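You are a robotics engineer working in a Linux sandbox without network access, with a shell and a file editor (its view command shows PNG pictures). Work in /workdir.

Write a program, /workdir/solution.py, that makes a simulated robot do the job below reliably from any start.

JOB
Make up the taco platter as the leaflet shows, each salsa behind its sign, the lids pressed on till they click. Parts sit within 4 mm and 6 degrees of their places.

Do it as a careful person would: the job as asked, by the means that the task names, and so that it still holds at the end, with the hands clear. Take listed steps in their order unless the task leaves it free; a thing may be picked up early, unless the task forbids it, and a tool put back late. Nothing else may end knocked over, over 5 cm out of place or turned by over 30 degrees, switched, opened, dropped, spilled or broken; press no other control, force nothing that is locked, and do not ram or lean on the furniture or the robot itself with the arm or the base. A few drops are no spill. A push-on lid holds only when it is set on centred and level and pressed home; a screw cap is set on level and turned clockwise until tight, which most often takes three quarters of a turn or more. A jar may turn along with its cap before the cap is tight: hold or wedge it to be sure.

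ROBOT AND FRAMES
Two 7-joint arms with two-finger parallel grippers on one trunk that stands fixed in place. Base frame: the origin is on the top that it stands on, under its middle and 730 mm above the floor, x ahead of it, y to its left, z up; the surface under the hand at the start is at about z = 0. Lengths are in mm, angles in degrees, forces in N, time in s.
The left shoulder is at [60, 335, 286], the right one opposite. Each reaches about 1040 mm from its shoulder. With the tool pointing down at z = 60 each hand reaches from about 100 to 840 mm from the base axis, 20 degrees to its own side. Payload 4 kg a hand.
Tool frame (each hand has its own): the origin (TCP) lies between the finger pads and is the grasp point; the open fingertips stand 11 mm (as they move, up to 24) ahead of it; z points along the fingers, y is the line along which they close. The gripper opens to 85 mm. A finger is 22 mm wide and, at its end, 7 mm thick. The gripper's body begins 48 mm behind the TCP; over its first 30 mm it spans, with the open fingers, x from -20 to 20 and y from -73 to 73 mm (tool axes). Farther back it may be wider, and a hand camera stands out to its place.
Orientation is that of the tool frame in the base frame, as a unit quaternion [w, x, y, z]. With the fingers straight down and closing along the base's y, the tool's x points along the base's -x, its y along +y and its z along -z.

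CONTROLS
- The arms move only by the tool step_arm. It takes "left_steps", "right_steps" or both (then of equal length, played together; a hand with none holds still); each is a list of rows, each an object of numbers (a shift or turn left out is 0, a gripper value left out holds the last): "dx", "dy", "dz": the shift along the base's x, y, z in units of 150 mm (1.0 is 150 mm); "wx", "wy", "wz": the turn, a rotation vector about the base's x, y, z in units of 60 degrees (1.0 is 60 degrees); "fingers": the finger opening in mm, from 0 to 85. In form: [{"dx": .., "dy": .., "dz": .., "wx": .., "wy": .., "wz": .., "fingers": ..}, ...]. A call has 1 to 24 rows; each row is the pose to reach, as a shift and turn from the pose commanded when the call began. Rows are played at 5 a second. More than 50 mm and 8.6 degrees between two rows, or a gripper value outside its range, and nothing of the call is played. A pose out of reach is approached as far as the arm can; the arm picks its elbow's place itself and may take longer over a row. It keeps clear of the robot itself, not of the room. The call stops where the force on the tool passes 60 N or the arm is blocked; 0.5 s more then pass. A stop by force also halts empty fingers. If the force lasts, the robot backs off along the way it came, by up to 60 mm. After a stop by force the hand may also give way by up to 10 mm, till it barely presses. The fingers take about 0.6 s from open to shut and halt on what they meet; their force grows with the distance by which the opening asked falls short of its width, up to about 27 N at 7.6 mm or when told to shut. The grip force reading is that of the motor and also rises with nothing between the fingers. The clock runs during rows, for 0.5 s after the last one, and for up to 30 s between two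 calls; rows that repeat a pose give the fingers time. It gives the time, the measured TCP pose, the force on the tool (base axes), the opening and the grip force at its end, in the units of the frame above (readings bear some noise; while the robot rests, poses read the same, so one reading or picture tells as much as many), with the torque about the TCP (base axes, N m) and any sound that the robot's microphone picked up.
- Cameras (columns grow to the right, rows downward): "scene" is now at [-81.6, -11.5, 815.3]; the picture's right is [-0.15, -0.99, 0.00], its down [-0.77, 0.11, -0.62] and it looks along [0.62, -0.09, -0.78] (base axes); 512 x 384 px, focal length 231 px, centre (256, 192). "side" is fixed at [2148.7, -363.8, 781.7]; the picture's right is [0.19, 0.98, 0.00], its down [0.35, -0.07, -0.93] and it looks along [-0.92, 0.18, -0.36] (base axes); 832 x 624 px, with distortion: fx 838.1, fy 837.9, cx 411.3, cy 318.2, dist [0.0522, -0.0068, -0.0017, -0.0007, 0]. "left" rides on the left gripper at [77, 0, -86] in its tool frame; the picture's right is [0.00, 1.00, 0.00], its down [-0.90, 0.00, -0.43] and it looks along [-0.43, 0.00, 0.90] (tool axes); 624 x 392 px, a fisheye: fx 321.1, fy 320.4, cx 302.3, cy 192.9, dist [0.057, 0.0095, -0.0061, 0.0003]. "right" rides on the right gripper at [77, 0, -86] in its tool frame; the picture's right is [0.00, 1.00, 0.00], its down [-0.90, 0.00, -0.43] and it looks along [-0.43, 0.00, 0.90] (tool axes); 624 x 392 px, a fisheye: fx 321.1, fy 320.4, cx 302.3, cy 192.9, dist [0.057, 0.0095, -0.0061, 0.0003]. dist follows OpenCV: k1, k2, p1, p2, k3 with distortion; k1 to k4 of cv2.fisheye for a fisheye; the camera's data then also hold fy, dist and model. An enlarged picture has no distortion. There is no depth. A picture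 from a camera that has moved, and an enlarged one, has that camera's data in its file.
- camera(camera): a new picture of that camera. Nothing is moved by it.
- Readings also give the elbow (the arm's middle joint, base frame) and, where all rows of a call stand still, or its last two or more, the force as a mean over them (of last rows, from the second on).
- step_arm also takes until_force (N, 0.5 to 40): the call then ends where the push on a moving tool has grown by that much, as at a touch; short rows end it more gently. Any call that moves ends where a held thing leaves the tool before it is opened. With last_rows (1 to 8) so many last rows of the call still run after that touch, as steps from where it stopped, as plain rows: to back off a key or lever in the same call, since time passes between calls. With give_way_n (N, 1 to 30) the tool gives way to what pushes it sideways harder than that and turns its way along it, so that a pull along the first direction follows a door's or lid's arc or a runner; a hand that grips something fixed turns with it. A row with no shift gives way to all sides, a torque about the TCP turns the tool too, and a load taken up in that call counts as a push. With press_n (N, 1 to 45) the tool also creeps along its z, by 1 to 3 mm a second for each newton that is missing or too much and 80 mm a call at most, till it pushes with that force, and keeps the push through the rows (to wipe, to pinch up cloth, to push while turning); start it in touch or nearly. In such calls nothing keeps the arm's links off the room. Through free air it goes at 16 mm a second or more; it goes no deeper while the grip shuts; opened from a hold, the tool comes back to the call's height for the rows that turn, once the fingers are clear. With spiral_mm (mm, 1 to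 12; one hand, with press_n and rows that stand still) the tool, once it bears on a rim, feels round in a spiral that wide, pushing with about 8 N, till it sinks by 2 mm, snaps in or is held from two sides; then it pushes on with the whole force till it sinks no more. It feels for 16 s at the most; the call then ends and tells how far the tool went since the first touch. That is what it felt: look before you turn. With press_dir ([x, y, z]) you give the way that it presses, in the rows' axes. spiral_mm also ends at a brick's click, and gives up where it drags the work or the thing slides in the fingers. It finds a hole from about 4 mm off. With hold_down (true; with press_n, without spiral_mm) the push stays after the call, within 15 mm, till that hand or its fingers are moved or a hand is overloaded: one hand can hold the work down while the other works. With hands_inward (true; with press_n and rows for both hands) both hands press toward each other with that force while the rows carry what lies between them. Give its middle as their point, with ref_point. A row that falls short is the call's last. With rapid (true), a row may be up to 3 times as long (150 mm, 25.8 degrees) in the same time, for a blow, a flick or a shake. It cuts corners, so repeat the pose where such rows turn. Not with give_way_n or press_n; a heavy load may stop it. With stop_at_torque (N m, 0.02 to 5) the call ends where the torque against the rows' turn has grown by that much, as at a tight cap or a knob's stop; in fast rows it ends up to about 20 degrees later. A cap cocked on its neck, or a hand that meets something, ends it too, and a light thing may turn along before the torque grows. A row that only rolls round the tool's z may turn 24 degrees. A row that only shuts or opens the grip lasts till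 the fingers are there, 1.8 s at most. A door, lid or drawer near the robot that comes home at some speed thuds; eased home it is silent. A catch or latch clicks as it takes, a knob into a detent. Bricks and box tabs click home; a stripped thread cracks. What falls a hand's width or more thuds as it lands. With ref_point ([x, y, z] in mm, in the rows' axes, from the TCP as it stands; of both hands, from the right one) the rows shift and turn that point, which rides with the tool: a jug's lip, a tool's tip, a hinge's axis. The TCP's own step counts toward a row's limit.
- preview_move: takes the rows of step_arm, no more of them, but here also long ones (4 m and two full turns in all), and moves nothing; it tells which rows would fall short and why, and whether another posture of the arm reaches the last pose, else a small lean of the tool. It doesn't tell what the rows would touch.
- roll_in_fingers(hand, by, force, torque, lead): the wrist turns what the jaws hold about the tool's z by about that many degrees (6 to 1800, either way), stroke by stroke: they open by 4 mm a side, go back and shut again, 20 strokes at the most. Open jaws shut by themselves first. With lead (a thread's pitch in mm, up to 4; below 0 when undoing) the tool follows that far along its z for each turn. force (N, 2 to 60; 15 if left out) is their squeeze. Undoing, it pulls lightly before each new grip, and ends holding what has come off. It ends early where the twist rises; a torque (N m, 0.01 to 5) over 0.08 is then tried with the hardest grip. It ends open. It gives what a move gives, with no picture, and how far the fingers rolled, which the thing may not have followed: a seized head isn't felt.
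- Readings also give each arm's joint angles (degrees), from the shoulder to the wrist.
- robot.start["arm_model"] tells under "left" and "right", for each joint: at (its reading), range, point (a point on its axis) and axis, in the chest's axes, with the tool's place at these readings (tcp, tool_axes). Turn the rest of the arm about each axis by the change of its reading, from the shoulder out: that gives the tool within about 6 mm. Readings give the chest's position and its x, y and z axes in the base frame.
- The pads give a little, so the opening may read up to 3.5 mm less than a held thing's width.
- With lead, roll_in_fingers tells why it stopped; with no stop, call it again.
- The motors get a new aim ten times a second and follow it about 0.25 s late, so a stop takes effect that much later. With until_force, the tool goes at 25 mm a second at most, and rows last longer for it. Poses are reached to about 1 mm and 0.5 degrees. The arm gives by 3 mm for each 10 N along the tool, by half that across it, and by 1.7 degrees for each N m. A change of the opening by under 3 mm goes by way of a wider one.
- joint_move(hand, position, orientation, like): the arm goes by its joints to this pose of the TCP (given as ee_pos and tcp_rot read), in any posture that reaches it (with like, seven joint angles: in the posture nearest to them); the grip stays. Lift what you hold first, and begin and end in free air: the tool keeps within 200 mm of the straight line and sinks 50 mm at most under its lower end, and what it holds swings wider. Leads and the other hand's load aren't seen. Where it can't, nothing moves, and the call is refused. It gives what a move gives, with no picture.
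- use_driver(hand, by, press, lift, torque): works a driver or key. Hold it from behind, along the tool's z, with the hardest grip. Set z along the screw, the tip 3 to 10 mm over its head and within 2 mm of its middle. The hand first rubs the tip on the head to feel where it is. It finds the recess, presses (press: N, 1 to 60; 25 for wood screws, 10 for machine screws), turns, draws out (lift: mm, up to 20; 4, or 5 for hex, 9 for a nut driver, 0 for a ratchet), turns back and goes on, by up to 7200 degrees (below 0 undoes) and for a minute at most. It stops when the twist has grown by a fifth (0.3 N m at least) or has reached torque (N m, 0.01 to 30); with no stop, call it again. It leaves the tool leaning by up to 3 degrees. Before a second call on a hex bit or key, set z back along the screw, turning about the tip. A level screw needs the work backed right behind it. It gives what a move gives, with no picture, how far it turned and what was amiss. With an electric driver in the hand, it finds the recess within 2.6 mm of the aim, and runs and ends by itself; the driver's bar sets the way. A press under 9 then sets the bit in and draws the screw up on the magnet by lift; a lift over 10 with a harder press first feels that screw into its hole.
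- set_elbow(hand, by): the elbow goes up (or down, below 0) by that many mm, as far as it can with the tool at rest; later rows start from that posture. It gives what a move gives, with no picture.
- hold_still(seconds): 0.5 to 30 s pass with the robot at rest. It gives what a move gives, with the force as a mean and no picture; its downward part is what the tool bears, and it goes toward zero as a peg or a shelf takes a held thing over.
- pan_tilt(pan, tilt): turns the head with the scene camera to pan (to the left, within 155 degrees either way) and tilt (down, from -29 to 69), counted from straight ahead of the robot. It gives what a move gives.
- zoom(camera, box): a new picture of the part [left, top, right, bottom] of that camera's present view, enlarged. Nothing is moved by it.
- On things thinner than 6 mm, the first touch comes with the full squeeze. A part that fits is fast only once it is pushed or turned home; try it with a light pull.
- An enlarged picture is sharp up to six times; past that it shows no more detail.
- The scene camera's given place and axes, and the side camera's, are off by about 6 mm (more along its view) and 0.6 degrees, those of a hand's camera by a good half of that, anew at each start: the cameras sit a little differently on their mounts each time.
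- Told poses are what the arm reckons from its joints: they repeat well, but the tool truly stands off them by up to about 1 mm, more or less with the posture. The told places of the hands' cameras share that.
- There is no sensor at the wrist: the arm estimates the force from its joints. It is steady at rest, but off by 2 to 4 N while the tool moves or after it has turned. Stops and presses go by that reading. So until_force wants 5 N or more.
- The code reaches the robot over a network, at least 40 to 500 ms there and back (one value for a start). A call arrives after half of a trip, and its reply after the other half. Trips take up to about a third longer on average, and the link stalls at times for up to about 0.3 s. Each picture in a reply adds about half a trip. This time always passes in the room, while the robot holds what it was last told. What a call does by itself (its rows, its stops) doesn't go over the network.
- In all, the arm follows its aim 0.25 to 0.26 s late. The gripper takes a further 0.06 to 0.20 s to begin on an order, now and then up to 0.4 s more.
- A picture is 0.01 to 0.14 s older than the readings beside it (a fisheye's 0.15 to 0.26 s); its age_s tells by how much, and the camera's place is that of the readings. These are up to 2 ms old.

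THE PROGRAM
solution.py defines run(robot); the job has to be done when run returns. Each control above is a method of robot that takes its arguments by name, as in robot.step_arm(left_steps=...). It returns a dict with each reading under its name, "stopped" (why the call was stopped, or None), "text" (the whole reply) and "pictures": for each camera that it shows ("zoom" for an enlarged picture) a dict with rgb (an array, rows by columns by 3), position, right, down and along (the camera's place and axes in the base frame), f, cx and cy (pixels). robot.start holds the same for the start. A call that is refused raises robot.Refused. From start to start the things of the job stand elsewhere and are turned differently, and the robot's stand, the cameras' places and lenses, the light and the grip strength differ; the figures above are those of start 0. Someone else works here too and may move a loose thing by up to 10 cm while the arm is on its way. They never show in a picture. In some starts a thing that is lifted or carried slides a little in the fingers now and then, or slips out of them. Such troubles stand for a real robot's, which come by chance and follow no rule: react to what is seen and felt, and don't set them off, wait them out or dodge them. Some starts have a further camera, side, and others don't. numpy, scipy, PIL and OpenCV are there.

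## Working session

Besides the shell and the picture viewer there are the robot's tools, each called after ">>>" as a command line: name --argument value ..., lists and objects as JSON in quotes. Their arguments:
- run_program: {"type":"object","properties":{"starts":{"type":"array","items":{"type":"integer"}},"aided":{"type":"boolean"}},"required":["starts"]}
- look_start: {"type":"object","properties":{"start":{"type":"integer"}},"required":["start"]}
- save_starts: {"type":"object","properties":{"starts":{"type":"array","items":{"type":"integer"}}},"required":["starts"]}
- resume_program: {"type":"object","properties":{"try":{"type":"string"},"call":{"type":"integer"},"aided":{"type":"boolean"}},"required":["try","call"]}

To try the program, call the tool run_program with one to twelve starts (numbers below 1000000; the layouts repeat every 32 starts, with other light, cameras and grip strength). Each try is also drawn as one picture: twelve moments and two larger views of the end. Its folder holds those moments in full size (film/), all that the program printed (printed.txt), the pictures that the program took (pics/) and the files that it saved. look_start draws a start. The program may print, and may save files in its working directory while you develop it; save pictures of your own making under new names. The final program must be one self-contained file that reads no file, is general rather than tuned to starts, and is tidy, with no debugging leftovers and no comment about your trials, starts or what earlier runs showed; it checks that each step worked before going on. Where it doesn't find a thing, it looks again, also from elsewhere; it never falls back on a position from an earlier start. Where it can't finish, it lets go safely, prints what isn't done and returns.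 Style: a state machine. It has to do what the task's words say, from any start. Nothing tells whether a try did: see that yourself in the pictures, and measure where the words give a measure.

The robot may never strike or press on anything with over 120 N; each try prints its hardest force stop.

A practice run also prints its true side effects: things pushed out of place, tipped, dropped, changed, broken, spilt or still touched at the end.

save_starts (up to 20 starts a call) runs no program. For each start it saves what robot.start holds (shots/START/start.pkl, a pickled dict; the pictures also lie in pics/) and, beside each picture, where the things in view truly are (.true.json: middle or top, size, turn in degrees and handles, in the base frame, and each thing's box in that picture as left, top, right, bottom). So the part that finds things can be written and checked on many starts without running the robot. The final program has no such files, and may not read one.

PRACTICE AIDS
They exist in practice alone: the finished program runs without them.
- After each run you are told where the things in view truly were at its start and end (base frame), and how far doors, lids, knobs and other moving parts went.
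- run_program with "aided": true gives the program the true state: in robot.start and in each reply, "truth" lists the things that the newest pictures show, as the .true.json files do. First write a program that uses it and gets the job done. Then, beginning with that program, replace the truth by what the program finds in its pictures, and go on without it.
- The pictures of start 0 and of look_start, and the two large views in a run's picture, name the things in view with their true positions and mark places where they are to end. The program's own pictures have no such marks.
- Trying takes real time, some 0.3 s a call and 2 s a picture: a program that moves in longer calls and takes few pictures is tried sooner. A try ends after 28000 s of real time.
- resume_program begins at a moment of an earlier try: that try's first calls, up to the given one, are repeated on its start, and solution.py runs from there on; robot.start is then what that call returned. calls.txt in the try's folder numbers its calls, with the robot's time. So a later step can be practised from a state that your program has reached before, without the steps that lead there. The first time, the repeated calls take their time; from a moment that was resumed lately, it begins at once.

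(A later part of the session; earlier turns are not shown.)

View /workdir/view/a.png

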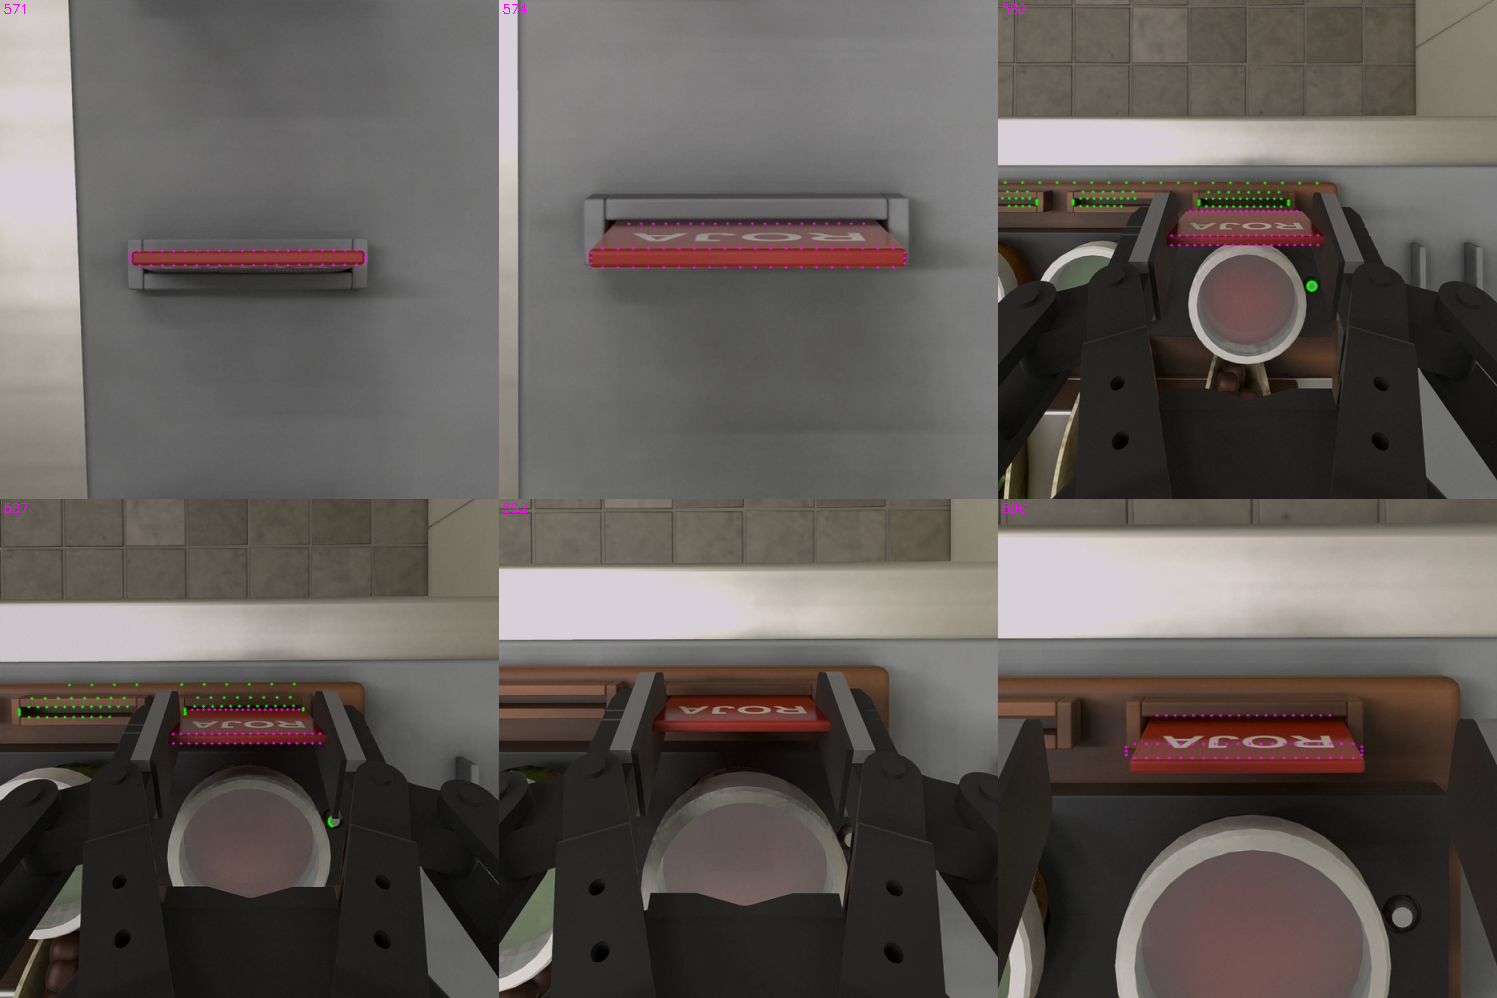

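```bash
cd /workdir && ls && wc -l src/*.py *.py && cat src/a_geom.py src/b_vision.py
```

```text
build.py
cmp.py
devlib.py
devworld.py
edit.py
g1.py
g2.py
g3.py
g4.py
g5.py
g6.py
g7.py
geofit.py
harness.py
lk.py
montage.py
p1.py
par_board.pkl
pics
probe_lib.py
runs
sh.py
shots
solution.py
src
start0
t_fine.py
t_lid.py
t_place.py
t_survey.py
view
    89 src/a_geom.py
   361 src/b_vision.py
   263 src/c_parts.py
   231 src/d_arm.py
   249 src/e_world.py
   106 src/f_survey.py
   109 src/g_grips.py
   108 src/h_porter.py
     6 build.py
    14 cmp.py
    29 devlib.py
    12 devworld.py
     4 edit.py
    37 g1.py
    69 g2.py
    19 g3.py
    17 g4.py
    27 g5.py
    13 g6.py
    38 g7.py
    48 geofit.py
    82 harness.py
    17 lk.py
    17 montage.py
    23 p1.py
    56 probe_lib.py
     8 sh.py
  1659 solution.py
    10 t_fine.py
    10 t_lid.py
    43 t_place.py
    19 t_survey.py
  3793 total
import copy
import itertools

import cv2
import numpy as np
from scipy.optimize import linear_sum_assignment
from scipy.spatial import ConvexHull
from scipy.spatial.transform import Rotation

X, Y, Z = np.eye(3)


# ---------------------------------------------------------------- rigid frames

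def frame(position=(0, 0, 0), rotation=None):
    matrix = np.eye(4)
    matrix[:3, 3] = position
    if rotation is not None:
        matrix[:3, :3] = rotation
    return matrix


def turn(axis, degrees):
    return Rotation.from_rotvec(np.asarray(axis, float) * degrees, degrees=True).as_matrix()


def turn_between(a, b):
    """The smallest rotation that takes direction a to direction b."""
    return turn(unit(np.cross(unit(a), unit(b))), angle_between(a, b))


def nudge(six):
    """A frame from a shift in mm and a rotation vector in degrees."""
    return frame(six[:3], turn(six[3:6], 1.0))


def rotation_vector(rotation):
    return Rotation.from_matrix(rotation).as_rotvec(degrees=True)


def step_between(a, b):
    """The shift and the turn, along the base's axes, that take one frame to another."""
    return np.r_[b[:3, 3] - a[:3, 3], rotation_vector(b[:3, :3] @ a[:3, :3].T)]


def stepped(matrix, step):
    return frame(matrix[:3, 3] + step[:3], turn(step[3:], 1.0) @ matrix[:3, :3])


def inverse(matrix):
    rotation = matrix[:3, :3].T
    return frame(-rotation @ matrix[:3, 3], rotation)


def carry(matrix, points):
    return np.asarray(points, float) @ matrix[:3, :3].T + matrix[:3, 3]


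def shifted(matrix, shift):
    return frame(matrix[:3, 3] + shift, matrix[:3, :3])


def unit(vector):
    vector = np.asarray(vector, float)
    return vector / (np.linalg.norm(vector, axis=-1, keepdims=True) + 1e-12)


def azimuth(vector):
    return float(np.degrees(np.arctan2(vector[1], vector[0])))


def angle_between(a, b):
    return float(np.degrees(np.arccos(np.clip(unit(a) @ unit(b), -1, 1))))


def angle_apart(a, b):
    return float(np.linalg.norm(rotation_vector(a[:3, :3] @ b[:3, :3].T)))


def wrapped(degrees, period=360.0):
    return (degrees + period / 2) % period - period / 2


def spin(degrees):
    return frame(rotation=turn(Z, degrees))


def heading(degrees):
    return turn(Z, degrees) @ X


# ---------------------------------------------------------------- pictures and edge models

class Shot:
    """One picture with its camera. `mount` corrects the camera's told place."""

    def __init__(self, picture, mount=None, gains=1.0):
        self.rgb = np.asarray(picture["rgb"], np.float32) * np.float32(gains)
        axes = np.column_stack([picture["right"], picture["down"], picture["along"]])
        self.told = frame(picture["position"], Rotation.from_matrix(axes).as_matrix())
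        self.mount = np.eye(4) if mount is None else mount
        self.focal = np.array([picture["f"], picture.get("fy", picture["f"])], float)
        self.centre = np.array([picture["cx"], picture["cy"]], float) - 0.5
        self.fisheye = np.array(picture["dist"], float) if picture.get("model") == "fisheye" else None
        self.size = np.array(self.rgb.shape[1::-1])
        self.blinds = []
        self._blurred = {}

    @property
    def camera(self):
        return self.told @ self.mount

    def pixels(self, local):
        """Pixels of points given in the camera's own frame."""
        if self.fisheye is None:
            flat = local[..., :2] / np.maximum(local[..., 2:], 1.0)
        else:
            radius = np.hypot(local[..., 0], local[..., 1]) + 1e-9
            theta = np.arctan2(radius, local[..., 2])
            theta = theta * np.polyval(np.r_[self.fisheye[::-1], 1.0], np.minimum(theta, 1.3) ** 2)
            flat = local[..., :2] * (theta / radius)[..., None]
        return flat * self.focal + self.centre

    def project(self, points):
        return self.pixels(carry(inverse(self.camera), points))

    def rays(self, pixels):
        flat = (np.asarray(pixels, float) - self.centre) / self.focal
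        if self.fisheye is not None:
            bent = np.linalg.norm(flat, axis=-1, keepdims=True) + 1e-9
            theta = bent
            for _ in range(6):
                theta = bent / np.polyval(np.r_[self.fisheye[::-1], 1.0], theta ** 2)
            flat = flat * np.tan(theta) / bent
        local = np.concatenate([flat, np.ones_like(flat[..., :1])], -1)
        return unit(local) @ self.camera[:3, :3].T

    def on_level(self, pixels, height):
        rays, eye = self.rays(pixels), self.camera[:3, 3]
        return eye + rays * ((height - eye[2]) / np.minimum(rays[..., 2:], -1e-3))

    def holds(self, pixels, margin=3):
        return np.all((pixels >= margin) & (pixels <= self.size - 1 - margin), axis=-1)

    def sample(self, pixels, blur=0.0):
        blur = 0.0 if blur < 0.5 else 2.0 ** (round(2 * np.log2(blur)) / 2)
        if blur not in self._blurred:
            self._blurred[blur] = cv2.GaussianBlur(self.rgb, (0, 0), blur) if blur else self.rgb
        grid = np.asarray(pixels, np.float32).reshape(len(pixels), -1, 2)
        colours = cv2.remap(self._blurred[blur], grid, None, cv2.INTER_LINEAR, borderMode=cv2.BORDER_REPLICATE)
        return colours.reshape(pixels.shape[:-1] + (3,))


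def hidden_by(planes, eye, points, slack=0.3):
    """Which points lie behind a convex solid, given as outward planes, as seen from the eye."""
    at_eye = planes[:, :3] @ eye + planes[:, 3] + slack
    slope = (points - eye) @ planes[:, :3].T
    crossing = -at_eye / np.where(np.abs(slope) < 1e-9, 1e-9, slope)
    enter = np.where(slope < 0, crossing, 0.0).max(axis=1)
    leave = np.where(slope >= 0, crossing, 1.0).min(axis=1)
    return enter < leave


def hull_planes(points):
    return np.unique(ConvexHull(points).equations.round(5), axis=0)


class Outline:
    """Points on the edges of a rigid thing, each with the two faces that meet there.

    A `tint` is a colour weighting that is greater on the `inward` side of the edge; without one any
    contrast counts. A `smooth` edge shows only where it is part of the silhouette.
    """
    FIELDS = ("point", "along", "face_a", "face_b", "inward", "tint", "smooth")

    def __init__(self):
        for name in self.FIELDS:
            setattr(self, name, np.zeros((0, 3)))
        self.solids = []
        self.patches = []

    def add(self, point, along, face_a=Z, face_b=None, inward=0.0, tint=0.0, smooth=0.0):
        face_b = face_a if face_b is None else face_b
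        for name, value in zip(self.FIELDS, (point, unit(along), face_a, face_b, inward, tint, smooth)):
            setattr(self, name, np.vstack([getattr(self, name), np.broadcast_to(value, np.shape(point))]))

    def line(self, start, end, count, *faces, **looks):
        start, end = np.array(start, float), np.array(end, float)
        steps = (np.arange(count)[:, None] + 0.75) / (count + 0.5)
        self.add(start + steps * (end - start), end - start, *faces, **looks)

    def circle(self, centre, radius, count, face=Z, wall=None, hollow=False, **looks):
        """A level circle; `wall` is the (radial, upward) normal of the second face at it."""
        out = spokes(count)
        wall = None if wall is None else wall[0] * out + wall[1] * Z
        self.add(centre + radius * out, np.cross(Z, out), face, wall, inward=out if hollow else -out, **looks)

    def lathe(self, profile, centre=(0, 0, 0), sides=48, **looks):
        """The silhouette of a body of revolution; the profile runs upward as (radius, height)."""
        out, half = spokes(sides), 180.0 / sides
        for (r0, z0), (r1, z1) in zip(profile, profile[1:]):
            normal = unit((z1 - z0) * out - (r1 - r0) * Z)
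            self.add(centre + (r0 + r1) / 2 * out + (z0 + z1) / 2 * Z, (r1 - r0) * out + (z1 - z0) * Z,
                     normal @ turn(Z, half), normal @ turn(Z, -half), inward=-normal, smooth=1.0, **looks)

    def solid(self, corners):
        self.solids.append(hull_planes(np.array(corners, float)))

    def patch(self, points, face, colour):
        """Points of a face that should show in the named colour."""
        self.patches.append((np.array(points, float), np.array(face, float), colour))

    def squashed(self, factor):
        """The same outline, narrower along y."""
        shape = copy.copy(self)
        shape.point = self.point * (1, factor, 1)
        return shape

    def showing(self, eye):
        """Indices of the edge points that face an eye given in the thing's own frame."""
        sight = unit(eye - self.point)
        a, b = np.sum(sight * self.face_a, 1), np.sum(sight * self.face_b, 1)
        shown = np.where(self.smooth[:, 0] > 0, a * b < 0, np.maximum(a, b) > 0.08)
        shown &= np.abs(np.sum(sight * self.along, 1)) < 0.96
        index = np.flatnonzero(shown)
        for planes in self.solids:
            index = index[~hidden_by(planes, eye, self.point[index])]
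        return index


def spokes(count):
    angles = (np.arange(count) + 0.5) * 2 * np.pi / count
    return np.column_stack([np.cos(angles), np.sin(angles), np.zeros(count)])


def find_edges(shot, outline, pose, reach):
    """Looks across each visible edge point, `reach` mm either way, for the edge in the picture.

    Returns the points' indices, the pixels found, the normals scaled from pixels to mm, and the
    contrast at each.
    """
    camera = shot.camera
    index = outline.showing(carry(inverse(pose), camera[:3, 3]))
    world = carry(pose, outline.point[index])
    keep = unblocked(shot, world)
    index, world = index[keep], world[keep]
    if len(index) == 0:
        return index, np.zeros((0, 2)), np.zeros((0, 2)), np.zeros(0)
    rotation = pose[:3, :3].T
    pixels = shot.project(world)
    tangent = unit(shot.project(world + 0.1 * outline.along[index] @ rotation) - pixels)
    normal = tangent @ np.array([[0, 1.0], [-1.0, 0]])
    inward = shot.project(world + 0.1 * outline.inward[index] @ rotation) - pixels
    normal *= np.where(np.sum(inward * normal, 1) < 0, -1.0, 1.0)[:, None]
    across = unit(np.cross(world - camera[:3, 3], outline.along[index] @ rotation))
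    scale = np.abs(np.sum((shot.project(world + 0.1 * across) - pixels) * normal, 1)) * 10 + 1e-3
    step = max(0.7, reach * np.median(scale) / 12)
    offsets = np.arange(-15, 16) * step
    grid = (pixels[:, None, None] + offsets[:, None, None] * normal[:, None, None]
            + np.arange(-2, 3)[:, None] * max(step, 1.3) * tangent[:, None, None])
    profile = shot.sample(grid, max(0.6 * step, 0.7)).mean(axis=2)
    lag = 2 if step < 1.0 else 1
    slope = (profile[:, 2 + lag:29 + lag] - profile[:, 2 - lag:29 - lag]) * (3.0 / (2 * lag * min(step, 1.5)))
    tint = outline.tint[index]
    contrast = np.where(np.any(tint != 0, axis=1)[:, None], np.einsum("nlc,nc->nl", slope, tint),
                        np.linalg.norm(slope, axis=2) / np.sqrt(3))
    middle = contrast[:, 1:-1]
    peak = (middle >= contrast[:, :-2]) & (middle > contrast[:, 2:]) & (middle > 0)
    distance = offsets[3:-3] / np.maximum(reach * scale, 2.5)[:, None]
    merit = np.sqrt(np.maximum(middle, 0)) * peak * np.exp(-distance ** 2)
    best = np.argmax(merit, axis=1) + 1
    rows = np.arange(len(index))
    before, at, after = (contrast[rows, best + k] for k in (-1, 0, 1))
    fraction = np.clip(0.5 * (after - before) / np.maximum(2 * at - before - after, 1e-6), -0.5, 0.5)
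    found = pixels + normal * (offsets[best + 2] + fraction * step)[:, None]
    return index, found, normal / scale[:, None], np.where(merit.max(axis=1) > 0, at, 0.0)


def unblocked(shot, points):
    """Which points of the room are inside the picture and not behind anything known."""
    free = shot.holds(shot.project(points), 5)
    for planes in shot.blinds:
        free &= ~hidden_by(planes, shot.camera[:3, 3], points)
    return free


def fit(outline, shots, start, spread, reaches, axes=np.eye(3), mount_spread=None):
    """Refines a pose until the outline lies on the pictures' edges.

    `spread` is how far it may stray from `start`: three shifts and three turns along `axes`. With a
    `mount_spread` the camera mount that the shots share is refined as well.
    """
    sigma = np.array(list(spread) + list(mount_spread or ()), float)
    first_mount = shots[0].mount.copy()

    def pose_of(values):
        return frame(start[:3, 3] + axes @ values[:3], turn(axes @ values[3:6], 1.0) @ start[:3, :3])

    def mount_of(values):
        return first_mount @ nudge(values[6:])

    def gaps(values, matches):
        pose, mount = pose_of(values), mount_of(values) if mount_spread else None
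        parts = []
        for shot, (index, found, normal, _) in zip(shots, matches):
            camera = shot.camera if mount is None else shot.told @ mount
            parts.append(np.sum((shot.pixels(carry(inverse(camera) @ pose, outline.point[index])) - found) * normal, 1))
        return np.concatenate(parts)

    values = np.zeros(len(sigma))
    for reach in reaches:
        matches = [find_edges(shot, outline, pose_of(values), reach) for shot in shots]
        contrast = np.concatenate([match[3] for match in matches])
        if len(contrast) < 8:
            break
        gap = gaps(values, matches)
        slopes = np.column_stack([(gaps(values + 0.02 * unit_step, matches) - gap) / 0.02
                                  for unit_step in np.eye(len(sigma))])
        cut = max(0.3, 0.4 * reach)
        change = np.zeros(len(sigma))
        for round_ in range(7):
            wide = cut * (2.0 if round_ < 2 else 1.0)
            weight = contrast ** 2 / (contrast ** 2 + 64) / (1 + ((gap + slopes @ change) / wide) ** 2) ** 2
            weight /= (2 * cut) ** 2
            change = -np.linalg.solve(slopes.T @ (slopes * weight[:, None]) + np.diag(sigma ** -2),
                                      slopes.T @ (weight * gap) + values / sigma ** 2)
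        values = values + change
        if mount_spread:
            shots[0].mount[:] = mount_of(values)
    return pose_of(values)


def edge_support(outline, shots, pose):
    """The share of the visible edge points that lie on an edge in the pictures, and their number."""
    hits = []
    for shot in shots:
        index, found, normal, contrast = find_edges(shot, outline, pose, 1.5)
        gap = np.abs(np.sum((shot.project(carry(pose, outline.point[index])) - found) * normal, 1))
        tolerance = np.maximum(0.6, 1.1 * np.linalg.norm(normal, axis=1))
        hits.append(np.exp(-(gap / tolerance) ** 4) * contrast ** 2 / (contrast ** 2 + 36))
    hits = np.concatenate(hits)
    return (float(hits.mean()) if len(hits) else 0.0), len(hits)


# Each colour as ranges of hue (degrees), saturation and value, with the mat's grey at 0.5.
COLOURS = {
    "red": ((-25, 15), (0.3, 1), (0.1, 3)),
    "orange": ((17, 45), (0.55, 1), (0.2, 3)),
    "green": ((77, 125), (0.35, 1), (0.1, 3)),
    "white": ((-180, 180), (0, 0.22), (0.58, 3)),
    "pale": ((-180, 180), (0, 0.3), (0.25, 3)),
    "black": ((-180, 180), (0, 0.3), (0, 0.42)),
    "wood": ((10, 32), (0.2, 0.8), (0.2, 0.85)),
    "lime": ((56, 77), (0.25, 0.75), (0.35, 3)),
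    "shell": ((28, 60), (0.14, 0.6), (0.25, 3)),
    "filling": ((-20, 125), (0.25, 1), (0, 3)),
}


def has_colour(rgb, name):
    hsv = cv2.cvtColor(np.float32(rgb).reshape(1, -1, 3) / 255, cv2.COLOR_RGB2HSV)[0]
    hsv[:, 0] = wrapped(hsv[:, 0])
    low, high = np.array(COLOURS[name]).T
    return np.all((hsv >= low) & (hsv <= high), axis=1).reshape(np.shape(rgb)[:-1])


def colour_support(outline, shots, pose):
    """The share of the visible patch points that have their colour; 1 where none is in sight."""
    hits = []
    for shot in shots:
        eye = carry(inverse(pose), shot.camera[:3, 3])
        for points, face, colour in outline.patches:
            world = carry(pose, points[unit(eye - points) @ face > 0.15])
            world = world[unblocked(shot, world)] if len(world) else world
            if len(world):
                hits.extend(has_colour(shot.sample(shot.project(world), 1.0), colour))
    return float(np.mean(hits)) if hits else 1.0


class Plan:
    """A picture redrawn from straight above on a level, for searching it with an outline."""
    CELL = 3
    BINS = 16

    def __init__(self, shot, low, high, level):
        self.low, self.level, self.eye = np.array(low, float), level, shot.camera[:3, 3]
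        self.cells = np.maximum(np.ceil((np.array(high) - low) / self.CELL).astype(int), 2)
        x, y = np.meshgrid(*(self.low[k] + np.arange(self.cells[k] * self.CELL) - 1 for k in (0, 1)), indexing="ij")
        pixels = shot.project(np.stack([x, y, np.full_like(x, level)], -1))
        fineness = shot.focal[0] / (self.eye[2] - level)
        self.rgb = cv2.GaussianBlur(shot.sample(pixels, 0.4 * fineness), (0, 0), 0.8)
        self.seen = shot.holds(pixels)
        self._strength, self._lifted = {}, {}

    def strength(self, tint):
        """For each direction of an edge's normal, how clearly each cell holds such an edge."""
        if tint not in self._strength:
            grey = self.rgb @ np.float32(tint if any(tint) else (1 / 3, 1 / 3, 1 / 3))
            gx, gy = (cv2.Sobel(grey, cv2.CV_32F, k, 1 - k) / 8 for k in (0, 1))
            size = np.hypot(gx, gy) + 1e-6
            weight = self.seen * size / (size + 3.0)
            maps = []
            for direction in spokes(self.BINS) @ turn(Z, 180 / self.BINS):
                match = (gx * np.float32(direction[0]) + gy * np.float32(direction[1])) / size
                match = np.maximum(match, 0) if any(tint) else np.abs(match)
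                spread = cv2.dilate(cv2.pow(match, 8) * weight, np.ones((4, 4), np.uint8))
                maps.append(cv2.resize(spread, tuple(self.cells[::-1]), interpolation=cv2.INTER_AREA))
            maps = np.array(maps)
            self._strength[tint] = maps - 0.6 * np.roll(maps, self.BINS // 4, axis=0)
        return self._strength[tint]

    def lifted(self, tint, direction, rise, pad):
        """One map of `strength` for edges that stand `rise` mm above the level."""
        key = (tint, direction, rise, pad)
        if key not in self._lifted:
            scale = (self.eye[2] - self.level) / (self.eye[2] - self.level - rise)
            nadir = ((self.eye[:2] - self.low) / self.CELL)[::-1]
            warp = np.column_stack([scale * np.eye(2), nadir * (1 - scale) - pad * scale])
            self._lifted[key] = cv2.warpAffine(self.strength(tint)[direction], warp, tuple(self.cells[::-1] + 2 * pad),
                                               flags=cv2.INTER_LINEAR | cv2.WARP_INVERSE_MAP)
        return self._lifted[key]

    def search(self, outline, attitudes, count, apart):
        """The likeliest places of an outline in any of the attitudes (frames that rest on z = 0)."""
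        pad = int(np.linalg.norm(outline.point, axis=1).max() / self.CELL) + 12
        best = np.full(self.cells, -1.0, np.float32)
        choice = np.zeros(self.cells, int)
        for number, attitude in enumerate(attitudes):
            index = outline.showing(carry(inverse(attitude), 2000 * Z))
            index = index[np.linspace(0, len(index) - 1, min(len(index), 110)).astype(int)]
            points = carry(attitude, outline.point[index])
            normals = np.cross(Z, outline.along[index] @ attitude[:3, :3].T)
            normals[np.sum(normals * (outline.inward[index] @ attitude[:3, :3].T), 1) < 0] *= -1
            bins = np.round(np.arctan2(normals[:, 1], normals[:, 0]) * self.BINS / (2 * np.pi)).astype(int) % self.BINS
            total = np.zeros(self.cells, np.float32)
            for point, direction, tint in zip(points, bins, outline.tint[index]):
                i, j = np.round(point[:2] / self.CELL).astype(int) + pad
                lifted = self.lifted(tuple(tint), direction, 8 * round(point[2] / 8), pad)
                total += lifted[i:i + self.cells[0], j:j + self.cells[1]]
            total /= len(index)
            choice[total > best] = number
            best = np.maximum(best, total)
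        places = []
        for _ in range(count):
            cell = np.array(np.unravel_index(np.argmax(best), best.shape))
            if best[tuple(cell)] < 0.08:
                break
            places.append(shifted(attitudes[choice[tuple(cell)]], np.r_[self.low + cell * self.CELL, self.level]))
            cv2.circle(best, (int(cell[1]), int(cell[0])), int(apart / self.CELL), -1.0, -1)
        return places
```

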